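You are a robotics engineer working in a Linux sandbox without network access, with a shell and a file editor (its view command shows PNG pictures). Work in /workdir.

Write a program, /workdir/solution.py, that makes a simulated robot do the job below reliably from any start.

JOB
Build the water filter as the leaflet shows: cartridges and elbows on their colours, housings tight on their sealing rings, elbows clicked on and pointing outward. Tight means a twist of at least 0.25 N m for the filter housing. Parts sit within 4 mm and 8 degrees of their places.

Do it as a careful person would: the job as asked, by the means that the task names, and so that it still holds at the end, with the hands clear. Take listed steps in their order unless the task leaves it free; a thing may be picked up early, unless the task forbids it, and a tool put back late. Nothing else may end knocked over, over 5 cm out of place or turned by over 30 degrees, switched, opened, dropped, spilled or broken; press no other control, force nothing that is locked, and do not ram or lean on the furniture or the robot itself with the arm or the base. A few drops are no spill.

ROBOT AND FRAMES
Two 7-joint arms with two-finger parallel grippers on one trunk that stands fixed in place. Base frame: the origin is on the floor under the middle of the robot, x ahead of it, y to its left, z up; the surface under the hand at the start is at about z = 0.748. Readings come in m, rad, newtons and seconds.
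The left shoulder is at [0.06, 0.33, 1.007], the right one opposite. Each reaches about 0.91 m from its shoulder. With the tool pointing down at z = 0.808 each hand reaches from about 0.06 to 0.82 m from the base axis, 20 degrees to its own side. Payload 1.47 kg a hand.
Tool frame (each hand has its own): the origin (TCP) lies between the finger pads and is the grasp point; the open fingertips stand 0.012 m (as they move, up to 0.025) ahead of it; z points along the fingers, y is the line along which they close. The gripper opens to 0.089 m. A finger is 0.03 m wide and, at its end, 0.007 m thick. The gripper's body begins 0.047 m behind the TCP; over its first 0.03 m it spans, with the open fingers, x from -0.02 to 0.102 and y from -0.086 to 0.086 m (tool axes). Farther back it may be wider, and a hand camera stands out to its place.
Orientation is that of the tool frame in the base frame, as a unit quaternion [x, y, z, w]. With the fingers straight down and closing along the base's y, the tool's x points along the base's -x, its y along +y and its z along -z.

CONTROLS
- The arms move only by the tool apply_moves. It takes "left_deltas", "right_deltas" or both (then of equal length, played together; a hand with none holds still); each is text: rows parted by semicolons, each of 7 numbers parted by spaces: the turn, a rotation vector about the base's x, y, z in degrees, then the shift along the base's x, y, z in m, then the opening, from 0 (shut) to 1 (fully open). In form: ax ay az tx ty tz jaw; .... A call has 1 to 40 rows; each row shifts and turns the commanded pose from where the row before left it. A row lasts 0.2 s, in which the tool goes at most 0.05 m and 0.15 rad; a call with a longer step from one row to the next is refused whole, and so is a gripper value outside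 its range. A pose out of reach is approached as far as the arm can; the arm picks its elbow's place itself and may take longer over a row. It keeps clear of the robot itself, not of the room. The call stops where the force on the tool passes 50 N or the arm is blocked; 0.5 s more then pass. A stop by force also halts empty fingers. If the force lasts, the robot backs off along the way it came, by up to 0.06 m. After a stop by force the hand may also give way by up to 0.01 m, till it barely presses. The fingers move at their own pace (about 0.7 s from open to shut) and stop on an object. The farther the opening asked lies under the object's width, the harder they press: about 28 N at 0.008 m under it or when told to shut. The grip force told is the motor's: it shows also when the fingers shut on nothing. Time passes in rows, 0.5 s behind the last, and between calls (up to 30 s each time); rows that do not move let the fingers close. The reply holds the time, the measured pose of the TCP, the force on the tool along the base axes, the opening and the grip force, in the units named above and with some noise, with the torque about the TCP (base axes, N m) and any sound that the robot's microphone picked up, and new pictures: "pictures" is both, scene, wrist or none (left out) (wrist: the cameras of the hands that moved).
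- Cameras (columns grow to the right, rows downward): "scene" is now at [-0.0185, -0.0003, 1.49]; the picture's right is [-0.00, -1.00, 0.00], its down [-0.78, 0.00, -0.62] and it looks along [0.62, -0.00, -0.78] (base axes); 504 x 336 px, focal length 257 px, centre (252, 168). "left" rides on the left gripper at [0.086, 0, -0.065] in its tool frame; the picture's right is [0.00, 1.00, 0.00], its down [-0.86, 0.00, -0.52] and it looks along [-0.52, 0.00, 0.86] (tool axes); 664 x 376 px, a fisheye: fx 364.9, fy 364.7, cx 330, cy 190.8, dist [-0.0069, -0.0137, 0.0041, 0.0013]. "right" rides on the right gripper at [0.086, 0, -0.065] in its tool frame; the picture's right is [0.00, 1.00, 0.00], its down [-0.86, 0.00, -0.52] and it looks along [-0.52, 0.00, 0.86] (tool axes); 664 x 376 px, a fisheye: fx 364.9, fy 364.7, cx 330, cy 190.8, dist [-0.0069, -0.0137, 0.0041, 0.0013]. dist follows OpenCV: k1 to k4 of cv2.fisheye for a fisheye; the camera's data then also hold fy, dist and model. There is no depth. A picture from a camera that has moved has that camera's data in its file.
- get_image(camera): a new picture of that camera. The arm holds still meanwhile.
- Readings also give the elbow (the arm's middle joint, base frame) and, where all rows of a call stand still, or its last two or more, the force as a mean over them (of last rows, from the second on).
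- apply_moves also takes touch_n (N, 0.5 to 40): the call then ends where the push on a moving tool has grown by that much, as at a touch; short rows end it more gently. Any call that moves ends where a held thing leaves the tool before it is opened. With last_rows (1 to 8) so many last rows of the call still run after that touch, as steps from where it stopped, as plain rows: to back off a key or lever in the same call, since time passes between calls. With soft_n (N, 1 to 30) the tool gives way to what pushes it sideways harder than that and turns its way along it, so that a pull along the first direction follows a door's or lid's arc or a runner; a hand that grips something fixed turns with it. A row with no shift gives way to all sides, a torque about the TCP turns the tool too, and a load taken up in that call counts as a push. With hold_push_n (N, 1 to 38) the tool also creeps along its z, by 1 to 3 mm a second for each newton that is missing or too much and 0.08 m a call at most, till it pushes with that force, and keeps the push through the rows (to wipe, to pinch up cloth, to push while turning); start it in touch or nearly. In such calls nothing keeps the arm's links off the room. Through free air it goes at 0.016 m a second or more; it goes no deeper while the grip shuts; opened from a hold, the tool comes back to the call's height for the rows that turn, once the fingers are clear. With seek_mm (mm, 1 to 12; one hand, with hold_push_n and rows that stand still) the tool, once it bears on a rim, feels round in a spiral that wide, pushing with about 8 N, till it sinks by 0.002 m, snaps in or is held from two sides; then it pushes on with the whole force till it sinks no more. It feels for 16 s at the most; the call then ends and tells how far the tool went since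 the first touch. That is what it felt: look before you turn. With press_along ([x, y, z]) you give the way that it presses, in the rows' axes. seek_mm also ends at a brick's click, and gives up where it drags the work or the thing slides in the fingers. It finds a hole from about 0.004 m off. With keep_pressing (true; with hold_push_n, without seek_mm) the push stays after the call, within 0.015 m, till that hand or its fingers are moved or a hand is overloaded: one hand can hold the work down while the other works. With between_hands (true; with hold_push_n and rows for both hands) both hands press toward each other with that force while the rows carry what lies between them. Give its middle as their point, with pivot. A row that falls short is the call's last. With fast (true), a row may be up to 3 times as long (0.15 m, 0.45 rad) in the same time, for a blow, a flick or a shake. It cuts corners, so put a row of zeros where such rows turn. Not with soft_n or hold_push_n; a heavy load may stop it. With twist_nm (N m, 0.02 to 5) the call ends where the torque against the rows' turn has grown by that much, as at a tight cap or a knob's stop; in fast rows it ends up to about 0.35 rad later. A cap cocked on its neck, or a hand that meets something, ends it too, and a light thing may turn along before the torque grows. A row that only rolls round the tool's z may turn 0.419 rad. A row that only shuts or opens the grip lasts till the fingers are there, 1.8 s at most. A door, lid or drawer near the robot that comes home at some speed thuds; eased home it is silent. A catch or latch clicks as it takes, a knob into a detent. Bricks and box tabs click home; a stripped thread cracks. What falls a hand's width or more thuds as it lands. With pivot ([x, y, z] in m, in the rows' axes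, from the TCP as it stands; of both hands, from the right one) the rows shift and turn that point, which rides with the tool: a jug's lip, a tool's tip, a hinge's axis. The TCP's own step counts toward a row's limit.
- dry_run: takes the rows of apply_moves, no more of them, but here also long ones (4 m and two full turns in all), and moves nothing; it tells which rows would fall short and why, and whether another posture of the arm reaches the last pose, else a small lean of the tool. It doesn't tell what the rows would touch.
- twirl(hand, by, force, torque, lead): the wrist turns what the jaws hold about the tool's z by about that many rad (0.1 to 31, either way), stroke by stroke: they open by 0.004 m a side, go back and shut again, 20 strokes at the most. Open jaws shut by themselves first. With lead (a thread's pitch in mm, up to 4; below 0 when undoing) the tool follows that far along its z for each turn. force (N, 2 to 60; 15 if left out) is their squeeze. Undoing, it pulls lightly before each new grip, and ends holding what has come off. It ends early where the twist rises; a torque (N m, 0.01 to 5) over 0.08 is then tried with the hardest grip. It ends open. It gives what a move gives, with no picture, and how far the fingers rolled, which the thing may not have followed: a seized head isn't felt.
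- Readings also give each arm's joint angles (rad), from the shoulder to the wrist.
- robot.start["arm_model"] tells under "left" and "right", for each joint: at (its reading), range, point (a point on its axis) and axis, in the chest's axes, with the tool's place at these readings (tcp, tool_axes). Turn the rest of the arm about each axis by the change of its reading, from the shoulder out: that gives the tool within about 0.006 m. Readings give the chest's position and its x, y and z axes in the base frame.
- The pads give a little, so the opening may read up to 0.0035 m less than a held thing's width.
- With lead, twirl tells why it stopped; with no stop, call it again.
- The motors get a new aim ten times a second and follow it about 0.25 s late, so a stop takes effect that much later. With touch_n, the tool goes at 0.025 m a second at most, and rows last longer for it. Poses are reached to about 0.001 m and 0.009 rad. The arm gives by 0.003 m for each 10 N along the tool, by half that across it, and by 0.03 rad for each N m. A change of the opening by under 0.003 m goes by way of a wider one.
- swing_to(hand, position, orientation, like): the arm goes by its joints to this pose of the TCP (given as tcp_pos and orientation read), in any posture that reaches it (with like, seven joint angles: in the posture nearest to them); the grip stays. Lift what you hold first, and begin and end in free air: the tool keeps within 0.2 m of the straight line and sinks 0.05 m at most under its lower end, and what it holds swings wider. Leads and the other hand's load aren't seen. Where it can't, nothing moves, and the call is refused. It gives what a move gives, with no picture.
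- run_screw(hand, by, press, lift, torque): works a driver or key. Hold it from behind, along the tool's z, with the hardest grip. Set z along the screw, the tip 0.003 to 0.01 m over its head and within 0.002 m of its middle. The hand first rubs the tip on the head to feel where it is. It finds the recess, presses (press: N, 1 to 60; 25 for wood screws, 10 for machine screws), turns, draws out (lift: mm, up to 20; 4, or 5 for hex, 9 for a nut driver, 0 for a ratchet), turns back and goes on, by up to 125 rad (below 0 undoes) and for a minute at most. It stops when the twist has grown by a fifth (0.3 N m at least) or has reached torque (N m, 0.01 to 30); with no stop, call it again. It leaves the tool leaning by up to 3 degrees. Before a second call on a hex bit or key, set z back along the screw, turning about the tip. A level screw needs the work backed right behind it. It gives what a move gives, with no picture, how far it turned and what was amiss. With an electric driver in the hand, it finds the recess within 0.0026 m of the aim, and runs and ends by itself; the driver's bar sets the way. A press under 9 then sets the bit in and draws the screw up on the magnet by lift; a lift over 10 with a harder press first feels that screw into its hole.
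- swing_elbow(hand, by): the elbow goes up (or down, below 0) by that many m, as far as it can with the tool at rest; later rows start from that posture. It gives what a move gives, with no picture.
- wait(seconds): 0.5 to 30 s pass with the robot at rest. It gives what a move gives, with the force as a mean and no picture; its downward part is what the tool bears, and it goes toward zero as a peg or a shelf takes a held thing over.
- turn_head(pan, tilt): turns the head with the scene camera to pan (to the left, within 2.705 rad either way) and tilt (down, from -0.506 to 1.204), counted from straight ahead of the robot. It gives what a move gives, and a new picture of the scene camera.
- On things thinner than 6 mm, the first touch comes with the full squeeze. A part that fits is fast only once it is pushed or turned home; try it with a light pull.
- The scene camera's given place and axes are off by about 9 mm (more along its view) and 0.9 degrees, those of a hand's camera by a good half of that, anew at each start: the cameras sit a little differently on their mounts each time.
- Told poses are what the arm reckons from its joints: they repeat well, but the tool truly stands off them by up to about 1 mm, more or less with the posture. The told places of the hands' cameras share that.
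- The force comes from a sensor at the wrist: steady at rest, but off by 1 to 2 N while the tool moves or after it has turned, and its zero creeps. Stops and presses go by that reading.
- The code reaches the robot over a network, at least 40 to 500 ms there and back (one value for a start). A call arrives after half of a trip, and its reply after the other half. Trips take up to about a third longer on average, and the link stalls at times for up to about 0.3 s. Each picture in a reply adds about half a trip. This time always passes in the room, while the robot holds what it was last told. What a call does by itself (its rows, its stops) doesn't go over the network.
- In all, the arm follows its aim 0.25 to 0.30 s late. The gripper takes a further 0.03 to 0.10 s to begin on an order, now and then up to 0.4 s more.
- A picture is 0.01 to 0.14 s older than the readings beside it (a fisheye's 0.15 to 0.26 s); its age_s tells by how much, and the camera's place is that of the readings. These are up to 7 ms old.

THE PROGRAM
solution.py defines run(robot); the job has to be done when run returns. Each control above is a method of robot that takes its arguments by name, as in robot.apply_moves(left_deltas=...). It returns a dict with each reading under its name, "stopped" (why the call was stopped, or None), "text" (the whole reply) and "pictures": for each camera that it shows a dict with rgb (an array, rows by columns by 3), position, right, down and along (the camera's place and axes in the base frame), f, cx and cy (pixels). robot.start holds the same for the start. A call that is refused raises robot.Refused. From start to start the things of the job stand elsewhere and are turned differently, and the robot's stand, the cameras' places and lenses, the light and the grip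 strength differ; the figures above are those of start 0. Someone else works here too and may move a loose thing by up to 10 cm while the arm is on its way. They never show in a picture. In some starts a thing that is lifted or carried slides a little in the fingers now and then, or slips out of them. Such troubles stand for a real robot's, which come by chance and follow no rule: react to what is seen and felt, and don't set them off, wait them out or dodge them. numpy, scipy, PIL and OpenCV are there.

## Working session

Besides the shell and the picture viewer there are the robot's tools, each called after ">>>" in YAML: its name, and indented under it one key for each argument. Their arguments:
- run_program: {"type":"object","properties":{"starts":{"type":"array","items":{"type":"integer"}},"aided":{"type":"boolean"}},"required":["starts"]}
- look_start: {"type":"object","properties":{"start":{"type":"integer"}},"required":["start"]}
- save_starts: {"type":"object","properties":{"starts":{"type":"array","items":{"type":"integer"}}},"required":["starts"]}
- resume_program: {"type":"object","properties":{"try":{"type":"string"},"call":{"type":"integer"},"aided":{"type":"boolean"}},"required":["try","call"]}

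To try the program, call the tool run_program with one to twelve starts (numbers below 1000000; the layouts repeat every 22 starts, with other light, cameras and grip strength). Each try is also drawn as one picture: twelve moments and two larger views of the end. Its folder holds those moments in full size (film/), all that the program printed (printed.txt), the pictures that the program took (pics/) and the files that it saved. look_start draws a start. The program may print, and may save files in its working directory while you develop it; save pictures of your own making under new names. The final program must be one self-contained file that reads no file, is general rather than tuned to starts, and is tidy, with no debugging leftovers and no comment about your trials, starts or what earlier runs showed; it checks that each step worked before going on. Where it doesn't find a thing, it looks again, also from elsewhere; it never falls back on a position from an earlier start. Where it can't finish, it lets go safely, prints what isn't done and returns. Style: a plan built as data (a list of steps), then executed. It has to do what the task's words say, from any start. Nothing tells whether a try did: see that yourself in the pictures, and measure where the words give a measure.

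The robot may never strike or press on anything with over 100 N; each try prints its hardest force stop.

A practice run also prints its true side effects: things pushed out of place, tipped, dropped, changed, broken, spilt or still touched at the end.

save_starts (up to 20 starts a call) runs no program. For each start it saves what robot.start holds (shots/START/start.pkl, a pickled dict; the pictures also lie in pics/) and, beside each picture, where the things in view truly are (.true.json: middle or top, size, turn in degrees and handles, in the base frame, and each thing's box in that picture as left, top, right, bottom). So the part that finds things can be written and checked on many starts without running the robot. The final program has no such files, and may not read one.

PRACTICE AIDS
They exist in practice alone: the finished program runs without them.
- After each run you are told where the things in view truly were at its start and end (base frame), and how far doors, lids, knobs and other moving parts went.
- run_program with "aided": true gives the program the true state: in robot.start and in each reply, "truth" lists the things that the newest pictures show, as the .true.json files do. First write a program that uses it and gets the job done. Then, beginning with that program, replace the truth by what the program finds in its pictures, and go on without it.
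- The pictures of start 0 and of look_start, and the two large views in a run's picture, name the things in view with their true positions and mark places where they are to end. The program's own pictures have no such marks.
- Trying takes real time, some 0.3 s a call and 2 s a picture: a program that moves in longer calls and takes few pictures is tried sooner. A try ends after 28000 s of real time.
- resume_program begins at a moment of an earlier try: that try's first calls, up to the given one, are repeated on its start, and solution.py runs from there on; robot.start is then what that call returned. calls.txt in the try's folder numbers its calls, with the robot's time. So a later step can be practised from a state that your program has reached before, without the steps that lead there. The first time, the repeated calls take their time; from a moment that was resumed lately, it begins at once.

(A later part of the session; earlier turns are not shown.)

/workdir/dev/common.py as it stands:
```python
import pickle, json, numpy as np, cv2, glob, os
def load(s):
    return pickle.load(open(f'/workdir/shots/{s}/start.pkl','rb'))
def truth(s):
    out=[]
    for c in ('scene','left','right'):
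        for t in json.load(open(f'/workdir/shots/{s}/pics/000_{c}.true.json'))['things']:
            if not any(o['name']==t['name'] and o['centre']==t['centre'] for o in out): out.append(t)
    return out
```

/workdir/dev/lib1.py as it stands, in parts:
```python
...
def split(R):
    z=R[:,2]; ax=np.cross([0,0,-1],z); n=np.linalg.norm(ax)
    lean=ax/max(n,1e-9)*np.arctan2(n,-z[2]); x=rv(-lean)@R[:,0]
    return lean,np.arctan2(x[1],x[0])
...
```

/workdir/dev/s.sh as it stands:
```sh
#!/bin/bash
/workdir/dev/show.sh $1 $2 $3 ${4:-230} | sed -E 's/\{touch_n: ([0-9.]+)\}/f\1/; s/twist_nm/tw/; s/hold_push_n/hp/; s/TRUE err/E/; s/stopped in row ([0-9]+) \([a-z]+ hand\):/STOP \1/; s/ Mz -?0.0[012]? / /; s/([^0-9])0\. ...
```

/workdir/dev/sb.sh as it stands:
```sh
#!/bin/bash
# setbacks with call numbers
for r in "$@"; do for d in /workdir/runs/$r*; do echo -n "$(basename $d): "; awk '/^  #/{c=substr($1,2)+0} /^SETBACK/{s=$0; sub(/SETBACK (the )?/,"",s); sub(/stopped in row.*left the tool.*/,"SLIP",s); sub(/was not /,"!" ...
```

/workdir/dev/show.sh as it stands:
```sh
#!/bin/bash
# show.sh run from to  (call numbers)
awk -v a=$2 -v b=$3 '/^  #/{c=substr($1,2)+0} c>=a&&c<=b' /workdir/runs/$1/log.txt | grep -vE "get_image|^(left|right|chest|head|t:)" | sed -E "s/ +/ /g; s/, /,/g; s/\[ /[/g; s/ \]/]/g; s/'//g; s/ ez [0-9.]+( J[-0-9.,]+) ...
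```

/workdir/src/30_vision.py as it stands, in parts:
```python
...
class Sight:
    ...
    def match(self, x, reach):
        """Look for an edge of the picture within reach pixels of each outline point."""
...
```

```bash
cd /workdir && cat dev/mock.py dev/rp.py dev/t_fit.py dev/t_plan.py
```

```text
import sys,pickle,os,numpy as np,common
OFFLINE=True
exec(compile(open('/workdir/solution.py').read(),'/workdir/solution.py','exec'))
s=int(sys.argv[1]); d=pickle.load(open(f'/workdir/dev/scene{s}.pkl','rb'))
import data; PIC=data.recs(1)[0]['pic']
class Robot:
    class Refused(Exception): pass
    def __init__(self):
        self.start=common.load(s); self.r=dict(self.start)
    def apply_moves(self,**kw):
        r=self.r; r['stopped']=None
        for h in('left','right'):
            if h+'_deltas' not in kw: continue
            rows=np.array([[float(v) for v in row.split()] for row in kw[h+'_deltas'].split(';')]); assert len(rows)<=40
            if (length(rows[:,:3]).max()>.15/DEG) or length(rows[:,3:6]).max()>.05 or not 0<=rows[:,6].min()<=rows[:,6].max()<=1: raise self.Refused(str(rows))
            R=Rotation.from_quat(r[h+'_orientation'])
            for row in rows: R=Rotation.from_rotvec(row[:3]*DEG)*R
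            r[h+'_orientation']=R.as_quat().tolist(); r[h+'_tcp_pos']=(r[h+'_tcp_pos']+rows[:,3:6].sum(0)).round(4).tolist()
            if kw.get('touch_n')==2.5: r[h+'_tcp_pos'][2]+=.02
            j=rows[-1,6]*.0887
            if j<.001:
                if r[h+'_grasp_force']<5: r[h+'_width']-=SLACK; r[h+'_grasp_force']=28
            else: r[h+'_width']=j; r[h+'_grasp_force']=0
            r['t']+=.2*len(rows)+1
            if r[h+'_grasp_force']>5 and (kw.get('touch_n',4)!=4 or 'twist_nm' in kw and np.random.rand()<.6): r['stopped']='torque or the force on the tool changed by as much as was asked'
        return dict(r)
    def get_image(self,camera): return {'pictures':{camera:PIC},'stopped':None}
def rate(kind,colour,frame,*a,**k): return .9,frame
def refine(shape,frame,*a,**k): return .9,frame
def fit_fingers(*a): pass
def calibrate(c,v,b): return b
Scene.find_base=lambda self,*a:self.move_base(d['base'])
def ff(self,v): self.board,self.leaflet,self.table=d['board'],d['leaflet'],Solid(*d['table'])
Scene.find_fixtures=ff
def fp(self,*a):
    names=['red elbow','blue elbow','white cartridge','black cartridge','blue cartridge']+['ring']*3+['housing']*3; left=list(zip(names,d['parts']))
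    for p in self.parts:
        k=[i for i,(n,f) in enumerate(left) if n in p.name][0]; f=left.pop(k)[1]
        if not p.known: p.frame,p.known=f,True
Scene.find_parts=fp
run(Robot())
from S import *
import json,common,types,build,sys,glob,time
np.set_printoptions(suppress=True,linewidth=200,precision=1)
cv2.setNumThreads(1)
parts=list_parts
_st=common.load(0); _c={}
def states(run):
    if run not in _c: _c[run]=build.states(run)
    return _c[run]
def at(run,call):
    """worker and view for the get_image that is call number `call`"""
    S=states(run); i=[i for i,d in enumerate(S) if d['calls']==call][-1]; d=S[i]
    w=Fitter(types.SimpleNamespace(start=_st),parts()); dev_restore(w,d); h=w.hand; h.tool,h.width=d['tool'],d['width']
    fs=[f for f in sorted(glob.glob(f'/workdir/runs/{run}/pics/*.png'),key=lambda f:int(f.split('/')[-1].split('_')[0])) if 'scene' not in f]; f=fs[i-len(S)][:-4]; assert h.side in f; pic=json.load(open(f+'.json')); pic['rgb']=cv2.imread(f+'.png')[...,::-1]
    DEV['truth']=d['truth']+(S[i+1]['truth'] if w.held is None and i+1<len(S) and False else [])
    v=View(pic,h.tool,h.width,h.camera); h.look=lambda:v
    return w,v
def events(run,*words):
    L=open(f'/workdir/runs/{run}/log.txt').read().splitlines(); c=None; out=[]
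    for l in L:
        if l.endswith('get_image'): c=int(l.split()[0][1:])
        elif all(x in l for x in words) and not l.startswith('  #'): out.append((run,c,l))
    return out
def overlay(v,shape,frame,hiders=(),label='',**k):
    im=draw(Sight(v,shape,lambda x:inverse(v.frame)@frame,hiders),None,**k); cv2.putText(im,label,(2,12),0,.45,(0,255,255),1); return im
def runs(n): return sorted(p.split('/')[-1] for p in glob.glob(f'/workdir/runs/{n:03d}_*'))
def survey(run):
    S_=states(run)[:10]; views=[at(run,d['calls'])[1] for d in S_]; sc=Scene(list_parts())
    for k in 0,1:
        own=views[5*k:5*k+5]; cam=Camera()
        if k==0: fit_fingers(cam,own[:4]); sc.find_base(own[:4])
        sc.move_base(calibrate(cam,own,sc.base))
    sc.find_fixtures(views); return sc,views
def traits(v,P): r,g,b=np.log(sample(v.image,v.project(P))/v.white+.02).T; return np.array([r-b,g-(r+b)/2,(r+g+b)/3]).round(2).tolist()
"""replay all close fits of the given runs; usage: t_fit.py tag runs.. [-k word]"""
from rp import *
import S,re,pickle,multiprocessing as mp
S.log=lambda *a:None
def err(p,f):
    pt=carry(f,(0.0036*(p.kind is ELBOW),0,p.kind.height/2)); t=true_of(p.kind.name,pt)
    if t is None: return np.zeros(3),0,0
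    tilt=angle_between(f[:3,2],Z)/DEG; dt=tilt-t['tilt']
    if p.kind in(RING,CARTRIDGE): dt=min(abs(dt),abs(180-tilt-t['tilt']))
    dy=0
    if p.kind is ELBOW and tilt<20: dy=wrap(heading(f[:3,0])-t['yaw']*DEG-(np.pi if p.colour=='red' else 0))/DEG
    return 1000*(pt-t['centre']),dt,dy
def one(a):
    run,word=a; out=[]; last=None
    ev={}
    for _,c,l in events(run,''):
        if (l.split() or ' ')[0] in('inspect','sight','confirm','VERIFY'): ev.setdefault(c,[]).append(l)
    for c,ls in ev.items():
        if not any(word in l for l in ls): continue
        w,v=at(run,c); sc=[]
        S.log=lambda *a: sc.append([x for x in a if isinstance(x,(float,np.floating))])
        for l in ls:
            k=l.split()[0]; t=time.time(); ok=True
            if k=='confirm':
                last=None; p=min([p for p in w.scene.parts if p.name in l and p.frame is not None],key=lambda p:length(p.middle-v.tool[:3,3]))
                try: w.confirm(p,v)
                except Setback: ok=False
                out.append((run,c,k,p.kind.name,sc[-1][0],*err(p,p.frame),time.time()-t))
            elif k=='inspect':
                p=w.held
                if last is not None and last[0]==p.name: w.in_hand=last[1] if last[1][:3,2]@w.in_hand[:3,2]>0 else last[1]@upside_down(p.kind.height)
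                try: w.inspect()
                except Setback: ok=False
                last=(p.name,w.in_hand); out.append((run,c,k,p.kind.name,sc[-1][0],*err(p,p.frame),time.time()-t))
            elif k=='sight':
                try: f=w.sight_base(v)
                except Setback: f=w.scene.base
                T=true_of('base',f[:3,3]); out.append((run,c,k,'base',sc[-1][0],1000*(f[:3,3]-T['centre']-.006*Z) if T else np.zeros(3),0,wrap(heading(f[:3,0])-T['yaw']*DEG)/DEG if T else 0,time.time()-t))
    return out
def report(R,show=True):
    for key in sorted({r[2:4] for r in R}):
        X=[r for r in R if r[2:4]==key]; e=np.array([length(r[5][:2]) for r in X]); s=np.array([r[4] for r in X])
        bad=[r for r in X if r[4]<.42 or length(r[5][:2])>3.8 or abs(r[5][2]-1)>3.5 or abs(r[6])>8 or abs(r[7])>8]
        print(key,len(X),'err50/90 %.1f %.1f score10/50 %.2f %.2f tilt90 %.1f yaw90 %.1f t %.1f'%(*np.quantile(e,(.5,.9)),*np.quantile(s,(.1,.5)),np.quantile([abs(r[6]) for r in X],.9),np.quantile([abs(r[7]) for r in X],.9),np.mean([r[8] for r in X])))
        if show: print('    ',' | '.join(f'{r[0][1:3]}/{r[0][9:]}#{r[1]} {r[4]:.2f} {r[5].round().astype(int)} {r[6]:.0f} {r[7]:.0f}' for r in bad))
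if __name__=='__main__':
    a=sys.argv[1:]; word=''
    if '-k' in a: word=a[-1]; a=a[:-2]
    rs=[r for n in a[1:] for r in runs(int(n)) if glob.glob(f'/workdir/runs/{r}/states.pkl')]
    R=sum(mp.Pool(2).map(one,[(r,word) for r in rs],1),[]); pickle.dump(R,open(f'/tmp/fit_{a[0]}.pkl','wb')); report(R)
from t_scene import *
import common,os,types
def scene(s):
    sc=Scene(parts())
    if os.path.exists(f'scene{s}.pkl'):
        d=pickle.load(open(f'scene{s}.pkl','rb')); sc.base,sc.board,sc.leaflet,sc.table=d['base'],d['board'],d['leaflet'],Solid(*d['table'])
        for p,f in zip(sc.parts,d['parts']): p.frame,p.known=f,True
        return sc
    T=common.truth(s); g=lambda n:[t for t in T if all(w in t['name'] for w in n.split())]
    b=g('base')[0]; sc.base=shift([*b['centre'][:2],.796])@turn(Z*b['yaw']*DEG); b=g('board')[0]; sc.board=shift([*b['centre'][:2],.76])@turn(Z*b['yaw']*DEG)
    sc.leaflet=shift([b['centre'][0]+.305,b['centre'][1],.748]); sc.table=box((.25,1.05),(-.62,.62),(.708,.748))
    for p in sc.parts:
        t=g(p.name)[0]; T.remove(t); p.known=True
        p.frame=shift(t['centre'])@(turn(Z*(t['yaw']+90)*DEG)@turn(Y*np.pi/2) if t['tilt']>30 else turn(Z*t['yaw']*DEG))@shift(-Z*p.kind.height/2)
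    return sc
def one(s):
  with contextlib.redirect_stdout(io.StringIO()) as o:
    sc=scene(s); rb=types.SimpleNamespace(start=common.load(s)); H=[Hand(rb,'left'),Hand(rb,'right')]; P=sc.parts; out=f"{s} leaflet {sc.leaflet[:2,3]-sc.board[:2,3]}"; t0=time.time()
    jobs=[(P[0],SPIGOTS['red'],.04),(P[1],SPIGOTS['blue'],.04)]+[(p,n@shift(Z*.008),.03) for p,n in zip(P[5:8],NECKS.values())]+[(p,n,.04) for p,n in zip(P[2:5],NECKS.values())]+[(p,NECKS[n]@shift(Z*.012),.085) for p,n in zip(P[8:],('black','white','blue'))]
    for p,seat,rise in jobs:
        goals=[sc.base@seat]+([sc.base@seat@upside_down(.08)] if p.kind is CARTRIDGE else []); out+=' | '+p.kind.name[0]
        for k in range(5):
            leg=first_leg(H,sc,p,goals,rise)
            if leg is None: out+=' NONE'; break
            e=[effort(leg.hand,t[None],leg.grasp.width,r,sc,p)[0] for t,r in((leg.start,HOVER),(leg.end,rise if leg.last else HOVER))]
            out+=f" {leg.hand.side[0]}{np.arctan2(leg.grasp.tool[2,0],-leg.grasp.tool[2,2])/DEG:.0f}"+(f"({e[0]:.1f},{e[1]:.1f})" if max(e)>1.2 else '')
            p.frame=leg.end@inverse(leg.grasp.tool)
            if leg.last: break
        p.seat=seat; sc.move_base(sc.base)
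  return out+f' t={time.time()-t0:.0f}',o.getvalue()
if __name__=='__main__':
    a=[int(a) for a in sys.argv[1:]]
    for o,l in Pool(2).imap(one,a or range(22)): print(o); print(l if a else '',end='')
```

```bash
cd /workdir && dev/sb.sh 016; grep -h "^inspect" runs/016*/log.txt | python -c "
import sys,re,numpy as np
for l in sys.stdin:
    m=re.match(r'inspect (.*?) ([\d.]+) \[(.*?)\] \[(.*?)\] (.*)',l)
    d=np.array(m[3].split(),float); r=np.array(m[4].split(),float)
    if np.linalg.norm(d)>4 or (np.linalg.norm(r)>9 and 'ring' not in m[1]) or float(m[2])<.45: print(m[1],m[2],d.round(1),r.round(0),m[5][9:].split(' at ')[0],m[5].split('tilt')[-1])
" | head -50
```

```text
016_start22: 72 red elbow !seen home on it; 75 fingers did not get round ; 77 red elbow !seen where it w; 79 red elbow !seen where it w; 81 red elbow !seen where it w; 83 red elbow !seen where it w; 193 filter base !seen where it; 268 housing turned without get; 
016_start23: 47 red elbow did not meet the; 76 blue elbow !made out betwe; 82 a move was refused: row 1 ; 84 a move was refused: row 1 ; 162 black cartridge !seen wher; 262 housing !seen where it was; 268 housing !seen where it was; 274 housing !seen where it was; 280 housing !seen where it was; 286 housing !seen where it was; 292 housing !seen where it was; 
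016_start24: 
016_start25: 157 left arm fell short of a p; 161 black cartridge did not me; 362 housing turned without get; 448 housing turned without get; 532 housing turned without get; 615 housing turned without get; 
016_start26: 222 left hand SLIP; 
016_start27: 65 blue elbow !made out betwe; 71 a move was refused: row 1 ; 86 blue elbow !made out betwe; 91 fingers did not get round ; 93 blue elbow !seen where it ; 95 blue elbow !seen where it ; 127 ring !seen home on its pla; 187 ring !made out between the; 241 ring !seen home on its pla; 287 no ring was found; 337 no ring was found; 387 no ring was found; 437 no ring was found; 487 no ring was found; 537 no ring was found; 587 no ring was found; 637 no ring was found; 687 no ring was found; 807 filter base !seen where it; 
016_start28: 35 red elbow !made out betwee; 74 blue elbow !made out betwe; 87 blue elbow !made out betwe; 93 blue elbow !seen where it ; 106 blue elbow !made out betwe; 112 a move was refused: row 1 ; 114 a move was refused: row 1 ; 265 right arm fell short of a ; 266 right arm fell short of a ; 
016_start29: 
016_start30: 31 left hand SLIP; 49 right hand SLIP; 83 red elbow did not go over ; 90 a move was refused: row 1 ; 122 red elbow !seen home on it; 124 red elbow !seen where it w; 144 blue elbow !made out betwe; 150 blue elbow !seen where it ; 163 blue elbow !made out betwe; 169 blue elbow !seen where it ; 181 blue elbow !made out betwe; 182 right hand SLIP; 217 left arm fell short of a p; 228 left arm fell short of a p; 257 ring !made out between the; 264 ring !seen where it was ex; 337 no way was found to bring ; 339 white cartridge !seen wher; 348 left hand SLIP; 413 no way was found to bring ; 506 right arm fell short of a ; 516 filter base !seen where it; 530 filter base !seen where it; 538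 housing did not meet the g; 548 filter base !seen where it; 563 filter base !seen where it; 
016_start31: 90 ring !seen home on its pla; 
016_start32: 46 red elbow !made out betwee; 53 a move was refused: row 1 ; 189 filter base !seen where it; 336 housing turned without get; 
016_start33: 128 ring !seen home on its pla; 174 no ring was found; 271 no way was found to bring ; 331 no way was found to bring ; 376 right hand SLIP; 422 no ring was found; 533 left hand SLIP; 646 no way was found to bring ; 727 left hand SLIP; 799 housing stood elsewhere th; 865 housing did not meet the g; 975 no way was found to bring ; 1022 left arm fell short of a p; 1023 left arm fell short of a p; 1024 left arm fell short of a p; 1025 left arm fell short of a p; 1026 left arm fell short of a p; 1027 left arm fell short of a p; 
red elbow 0.5916 [-1.5  1.2  1.9] [-1. -2. 48.] [ 3.9 -3.7 -1.1]  1/1.9 yaw -89.0
red elbow 0.8275 [ 1.5  6.6 -2.2] [ 22.  -0. -13.] [1.1 0.5 0.8]  0/0.1 yaw -153.0
blue elbow 0.6508 [-1.4 -1.1  0. ] [ 1. -1. 50.] [-2.1  1.3  1.1]  1/0.9 yaw -89.0
blue elbow 0.1464 [-0.4  0.6  1.1] [-1. -2. -0.] [-3.5 -0.7 -0.1]  0/2.4 yaw -40.0
white cartridge 0.8171 [-4.6 -0.5 -2.5] [ 0. -1. -0.] [ 1.  -0.8  5.2]  180/0.8 yaw 17.0
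black cartridge 0.5965 [ 4.4  0.  -2.7] [-0.  2. -0.] [7.9 0.1 7.6]  4/2.1 yaw 102.0
red elbow 0.6754 [-0.6 -1.6 -0. ] [-0.  0. 49.] [ 2.1 -1.8  1.2]  0/0.4 yaw -89.0
red elbow 0.6558 [-0.1 -0.1 -0.1] [-0.  1. 14.] [3.2 1.9 0.9]  1/0.9 yaw -32.0
black cartridge 0.8403 [-2.9  0.2 -2.8] [ 0. -1. -0.] [-1.  -0.6  5.8]  180/0.6 yaw 35.0
red elbow 0.6732 [-4.1  0.5 -1. ] [ 1.  6. -1.] [-0.4  0.4  0.5]  6/5.9 yaw -89.0
red elbow 0.6388 [ 4.  -0.  -0.8] [-0. -5. -0.] [-0.4  1.7  2.5]  1/5.5 yaw -90.0
blue elbow 0.6306 [-1.1  1.7 -0.1] [ 0. -1. 41.] [-3.8  1.8  0.7]  0/0.3 yaw -89.0
blue elbow 0.1627 [-1.2 -0.4  0.5] [ 1. -2.  7.] [-5.1  1.2 -0.2]  0/1.8 yaw -48.0
blue elbow 0.6243 [0.3 0.2 0.4] [ 0. -1. 48.] [-4.2  3.2 -0.4]  1/1.3 yaw -89.0
blue elbow 0.1576 [-0.3 -0.8 -0.3] [-0. -0.  1.] [-4.2 -0.1  0.1]  1/1.0 yaw -41.0
ring 0.1314 [-0.9  0.5 -0.3] [ 1.  7. -0.] [-0.9 -0.1  2.4]  7/6.8 yaw -168.0
red elbow 0.1545 [-0.3  0.1  0.1] [-0. -0. -1.] [-0.2 -0.5  1.3]  0/0.3 yaw -89.0
blue elbow 0.1573 [0.9 0.7 0.6] [-0. -0. -1.] [-0.5 -1.4  1.2]  0/0.4 yaw -89.0
blue elbow 0.6735 [-0.5  0.9 -0.5] [ 0.  0. 50.] [-3.1  0.6  0.8]  0/0.4 yaw -89.0
blue elbow 0.2528 [-0.6  0.8  0. ] [-0.  0.  2.] [-3.5 -2.5  0.9]  0/0.6 yaw -39.0
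blue elbow 0.6456 [ 0.7  0.4 -0.3] [-0. -0. 49.] [-3.   0.5  0.9]  1/0.8 yaw -89.0
blue elbow 0.1579 [-0.1  0.7 -0.3] [-0. -0.  3.] [-3.8 -2.2  1.2]  0/0.6 yaw -41.0
housing 0.443 [ 0.1 -0.2  0.1] [-0.  0.  0.] [-1.6  0.6  1.7]  0/0.1 yaw -166.0
red elbow 0.4328 [ 3.3  1.4 -1.4] [-1. -0. 35.] [ 3.5 -1.3  0.9]  179/1.1 yaw -90.0
red elbow 0.476 [3.3 0.4 0. ] [ -0.  -1. -33.] [-0.7  0.2  2.4]  179/1.5 yaw -74.0
red elbow 0.4397 [ 0.6  0.2 -0.6] [-0. -4. -6.] [-1.  -0.5  2.4]  179/4.0 yaw -108.0
red elbow 0.389 [ 4.9 -0.8 -1.7] [-1.  2.  7.] [0.7 2.7 2.5]  166/4.7 yaw -122.0
red elbow 0.3767 [ 1.1  0.1 -1.2] [-0. -1.  0.] [1.1 2.6 3.5]  166/3.7 yaw -116.0
blue elbow 0.6559 [-2.9 -0.8  0.2] [ 0. -1. 52.] [-2.   2.9  0.8]  1/0.8 yaw -90.0
blue elbow 0.1594 [ 1.5 -0.7  0.4] [-0.  0.  1.] [-2.7  0.1  0.8]  0/0.2 yaw -38.0
blue elbow 0.663 [-3.5 -0.7  0.3] [-0. -1. 49.] [-2.3  2.5  0.4]  1/0.8 yaw -90.0
blue elbow 0.1673 [ 1.1 -0.3  0.1] [-0.  0.  3.] [-2.6  0.4  0.4]  0/0.1 yaw -40.0
blue elbow 0.6728 [-3.2 -0.5  0.2] [-0. -2. 50.] [-2.4  3.2  0.5]  1/1.4 yaw -90.0
blue elbow 0.2889 [ 1.1 -1.1  0.4] [0. 0. 2.] [-2.9 -0.1  1. ]  0/0.1 yaw -39.0
ring 0.0818 [-2.4 -3.5  5.5] [-22.   3.  -6.] [ -1.3 -88.2  26.8]  0/23.1 yaw -69.0
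red elbow 0.1559 [ 1.8 -0.9 -0.3] [-0. -0.  0.] [-1.1  0.8  0.5]  1/0.8 yaw -90.0
blue elbow 0.784 [-1.  -1.   0.6] [-5. -1. 14.] [-1.1  0.2  0.4]  2/1.2 yaw -104.0
housing 0.6915 [-0.2 -1.3  6.5] [-0. -0.  0.] [-0.9  1.8  0.1]  0/0.3 yaw 98.0
```

```bash
cd /workdir && grep -n "=====" runs/016_start29/log.txt | head -3; dev/s.sh 016_start29 27 44; echo ...; dev/s.sh 016_start29 300 335
```

```text
40:===== red elbow red spigot
72:===== blue elbow blue spigot
102:===== ring white neck
confirm red elbow .718 [1.175 -.690 .269] [.244 -.728 -.821] E [-.3 .6 1.6] at [.646,-.271,.776] tilt 0/1.1 yaw -77.0
 #28 r n11 f5 p [.6466,-.2769,.7953] F [-.1,.0,.0] w .0295 .1 T[.646,-.271,.776] 0/-77
 #29 r n2 p [.6466,-.2769,.7954] F [-.1,-.1,.0] w .02 28.2 T[.645,-.272,.777] 1/-77
 #30 r n22 p [.6496,.0872,.8627] F [.0,.0,.1] w .02 27.7 T[.65,.092,.844] 1/-90
inspect red elbow .734 [-.3 -1.6 -0.] [.055 .180 .337] E [-1.7 1.5 .9] at [.65,.092,.844] tilt 1/.1 yaw -90.0
sight base .885 [1.017 -.441 .173] [.039 .013 .120] E [-.8 1.6 .2] [.67,-.06,.79] -90.0
line up [2.4 -.3 -11.1]
 #32 r n5 p [.6517,.0872,.8519] F [-.1,.0,-.1] w .02 27.6 T[.652,.092,.833] 1/-90
inspect red elbow .714 [.041 -.206 -.282] [.097 .153 -.002] E [-1.9 1.5 1.4] at [.652,.092,.833] tilt 1/.3 yaw -90.0
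sight base .913 [-.355 -.052 .044] [.009 .015 -.075] E [-1.1 1.6 0.] [.67,-.06,.79] -90.0
line up [.359 -.281 -.755]
 #34 r n5 p [.6517,.0869,.851] F [.0,.0,-.2] w .02 27.8 T[.652,.092,.832] 1/-90
 #35 r n16 f3 p [.6517,.0868,.8448] F [.2,.1,-.3] w .02 28.1 TOUCH 7 T[.652,.092,.826] 1/-90
lowered red elbow .014
 #36 r n3 {hp: 5,seek_mm: 4} p [.6519,.0871,.8396] F [.7,.6,.4] w .02 27.9 STOP 3 it sank and bears again,or is held from two sides {the right tool went since the first touch: [.000
sought red elbow .009
 #37 r n10 {hp: 15} p [.6522,.0871,.8346] F [-6.8,-4.9,14.3] w .02 27.3 {heard: snap} T[.652,.092,.816] 2/-90
 #38 r n10 f3 p [.6522,.0871,.8346] F [.4,-.1,.6] w .02 27.1 TOUCH 2 T[.652,.092,.816] 2/-90
inspect red elbow .768 [.166 -.053 .299] [-.207 -.491 -.192] E [-1.2 1.3 .7] at [.652,.092,.816] tilt 2/1.0 yaw -90.0
sight base .780 [-.749 .486 .177] [-.002 -.025 -.341] E [-1.9 2.1 .2] [.67,-.06,.79] -90.0
 #40 r n2 p [.6522,.0871,.8346] F [.0,-.1,-.1] w .03 0 T[.652,.092,.816] 1/-90
 #41 r n6 p [.6517,.087,.88] F [.1,-.1,-.1] w .03 0 T[.652,.092,.816] 1/-90
sight base .830 [-.770 -.430 .217] [.008 -.075 -.135] E [-2.6 1.6 .2] [.67,-.06,.79] -90.0
VERIFY red elbow .666 .655 [-.253 -.220 .552] [-.124 -.015 .184] E [-1.5 1.1 -.2] at [.652,.092,.816] tilt 1/.2 yaw -90.0
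===== blue elbow blue spigot
leg blue elbow right tilt 0 w .02 cost .011 1.028 1.04 to [.648 -.206 .806] [0. 0. 1.] True
 #43 r n22 p [.4353,-.1033,.8288] F [.1,.0,-.1] w .03 .1 T[.44,-.104,.764] 0/17
confirm blue elbow .760 [.650 -.458 .530] [.135 -.905 1.098] E [-.6 1.5 2.1] at [.44,-.104,.764] tilt 0/.8 yaw 17.0
...
 #300 r n3 p [.6796,-.1455,.9372] F [-.1,.0,-.2] w .0687 .1 T[.681,-.147,.858] 0/-78
 #301 r n12 f5 p [.6797,-.1451,.8921] F [.0,.0,-.1] w .0687 .1 T[.681,-.147,.858] 0/-78
 #302 r n5 p [.6797,-.145,.8922] F [.0,.0,-.1] w .0687 0 T[.681,-.147,.858] 0/-78
 #303 r n2 p [.6809,-.1451,.8928] F [4.0,2.1,.6] w .0584 27.3 T[.681,-.147,.858] 0/-78
 #304 r n40 {hp: 4,tw: .15} p [.6825,-.1472,.8914] F [8.6,.5,4.7] Mz .03 w .0584 27 T[.681,-.147,.856] 0/144
 #305 r n12 {hp: 4,tw: .15} p [.681,-.1484,.8909] F [9.2,-2.1,4.0] w .0584 28.2 T[.68,-.147,.856] 0/103
 #306 r n2 p [.6816,-.1482,.8909] F [.1,.1,.2] w .0687 .1 T[.681,-.147,.856] 0/103
 #307 r n30 p [.6746,-.1417,.8888] F [-.1,.1,.1] w .0687 0 T[.681,-.147,.857] 0/-163
 #308 r n5 p [.6801,-.146,.8912] F [-.3,.2,-.1] w .0687 0 T[.681,-.147,.857] 0/-163
 #309 r n2 p [.6809,-.1459,.8917] F [.2,.2,.2] w .0588 27.2 T[.681,-.147,.857] 0/-163
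 #310 r n40 {hp: 4,tw: .15} p [.6815,-.147,.8902] F [1.2,-.8,3.5] Mz .03 w .0588 28.1 T[.681,-.147,.856] 0/59
 #311 r n12 {hp: 4,tw: .15} p [.6811,-.1472,.8898] F [4.2,-1.4,3.8] Mz .04 w .0588 27.3 T[.681,-.147,.855] 0/18
 #312 r n2 p [.6811,-.1473,.8898] F [-.1,.1,.1] w .0692 .2 T[.681,-.147,.855] 0/18
 #313 r n30 p [.6781,-.1427,.8898] F [-.1,.2,.1] w .0692 .1 T[.681,-.147,.855] 0/20
 #314 r n5 p [.68,-.1458,.8919] F [.1,.1,.0] w .0692 0 T[.681,-.147,.855] 0/20
 #315 r n2 p [.6805,-.1456,.8922] F [2.5,1.8,.6] w .0588 27.6 T[.681,-.147,.855] 0/20
 #316 r n40 {hp: 4,tw: .15} p [.6819,-.1473,.891] F [3.8,-.4,3.7] Mz .03 w .0588 27.9 T[.681,-.147,.854] 0/-118
 #317 r n12 {hp: 4,tw: .15} p [.6814,-.1478,.8905] F [7.7,-1.7,3.1] Mz .03 w .0588 27.5 T[.681,-.147,.853] 0/-159
 #318 r n2 p [.6815,-.1478,.8905] F [.0,.3,.2] w .0692 .1 T[.681,-.147,.853] 0/-159
 #319 r n30 p [.6759,-.142,.8891] F [.0,.3,.2] w .0692 .1 T[.681,-.147,.854] 0/-116
 #320 r n5 p [.6808,-.1464,.891] F [.0,.3,.1] w .0692 .1 T[.681,-.147,.854] 0/-116
 #321 r n2 p [.6807,-.1463,.8911] F [-.1,.3,.2] w .0584 28 T[.681,-.147,.854] 0/-116
 #322 r n40 {hp: 4,tw: .15} p [.6813,-.1469,.8896] F [1.0,-1.5,5.9] Mz -.05 w .0584 27.9 T[.681,-.147,.852] 0/107
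 #323 r n12 {hp: 4,tw: .15} p [.6809,-.1471,.889] F [4.9,-1.6,3.2] Mz -.05 w .0584 27.3 T[.681,-.147,.852] 0/66
 #324 r n2 p [.6809,-.147,.8889] F [.0,.1,.2] w .0687 0 T[.681,-.147,.852] 0/66
 #325 r n30 p [.6781,-.1425,.8907] F [.1,.3,.4] w .0687 0 T[.681,-.147,.852] 0/68
 #326 r n5 p [.68,-.1457,.8906] F [.0,.2,.2] w .0687 .1 T[.681,-.147,.852] 0/68
 #327 r n2 p [.6805,-.1456,.891] F [2.2,2.9,.5] w .0584 27.3 T[.681,-.147,.852] 0/68
 #328 r n40 {hp: 4,tw: .15} p [.6817,-.1471,.8891] F [2.2,-.9,5.0] w .0584 27.7 T[.681,-.147,.85] 0/-71
 #329 r n12 {hp: 4,tw: .15} p [.6819,-.1476,.8889] F [.8,1.0,1.4] Mz -.38 w .0584 27.6 STOP 5 TQ T[.68,-.147,.85] 0/-84
 #330 r n2 p [.6816,-.1471,.8889] F [.1,-.1,.3] w .0687 0 T[.68,-.147,.85] 0/-84
 #331 r n25 p [.6799,-.1461,.8927] F [.3,.0,.3] w .0687 0 T[.68,-.147,.85] 0/-84
 #332 r n5 p [.68,-.1461,.8923] F [.0,.2,.1] w .0687 0 T[.68,-.147,.85] 0/-84
 #333 r n2 p [.6804,-.146,.8926] F [5.1,2.3,.2] Mz .1 w .0588 28.1 T[.68,-.147,.85] 0/-84
 #334 r n39 {hp: 4,tw: .38} p [.68,-.1446,.8924] F [-1.0,-.5,.9] Mz .15 w .0584 26.5 STOP 8 TQ T[.68,-.147,.85] 0/-84
 #335 r n2 p [.68,-.1446,.8923] F [.0,.0,.2] w .0687 .1 T[.68,-.147,.85] 0/-84
```

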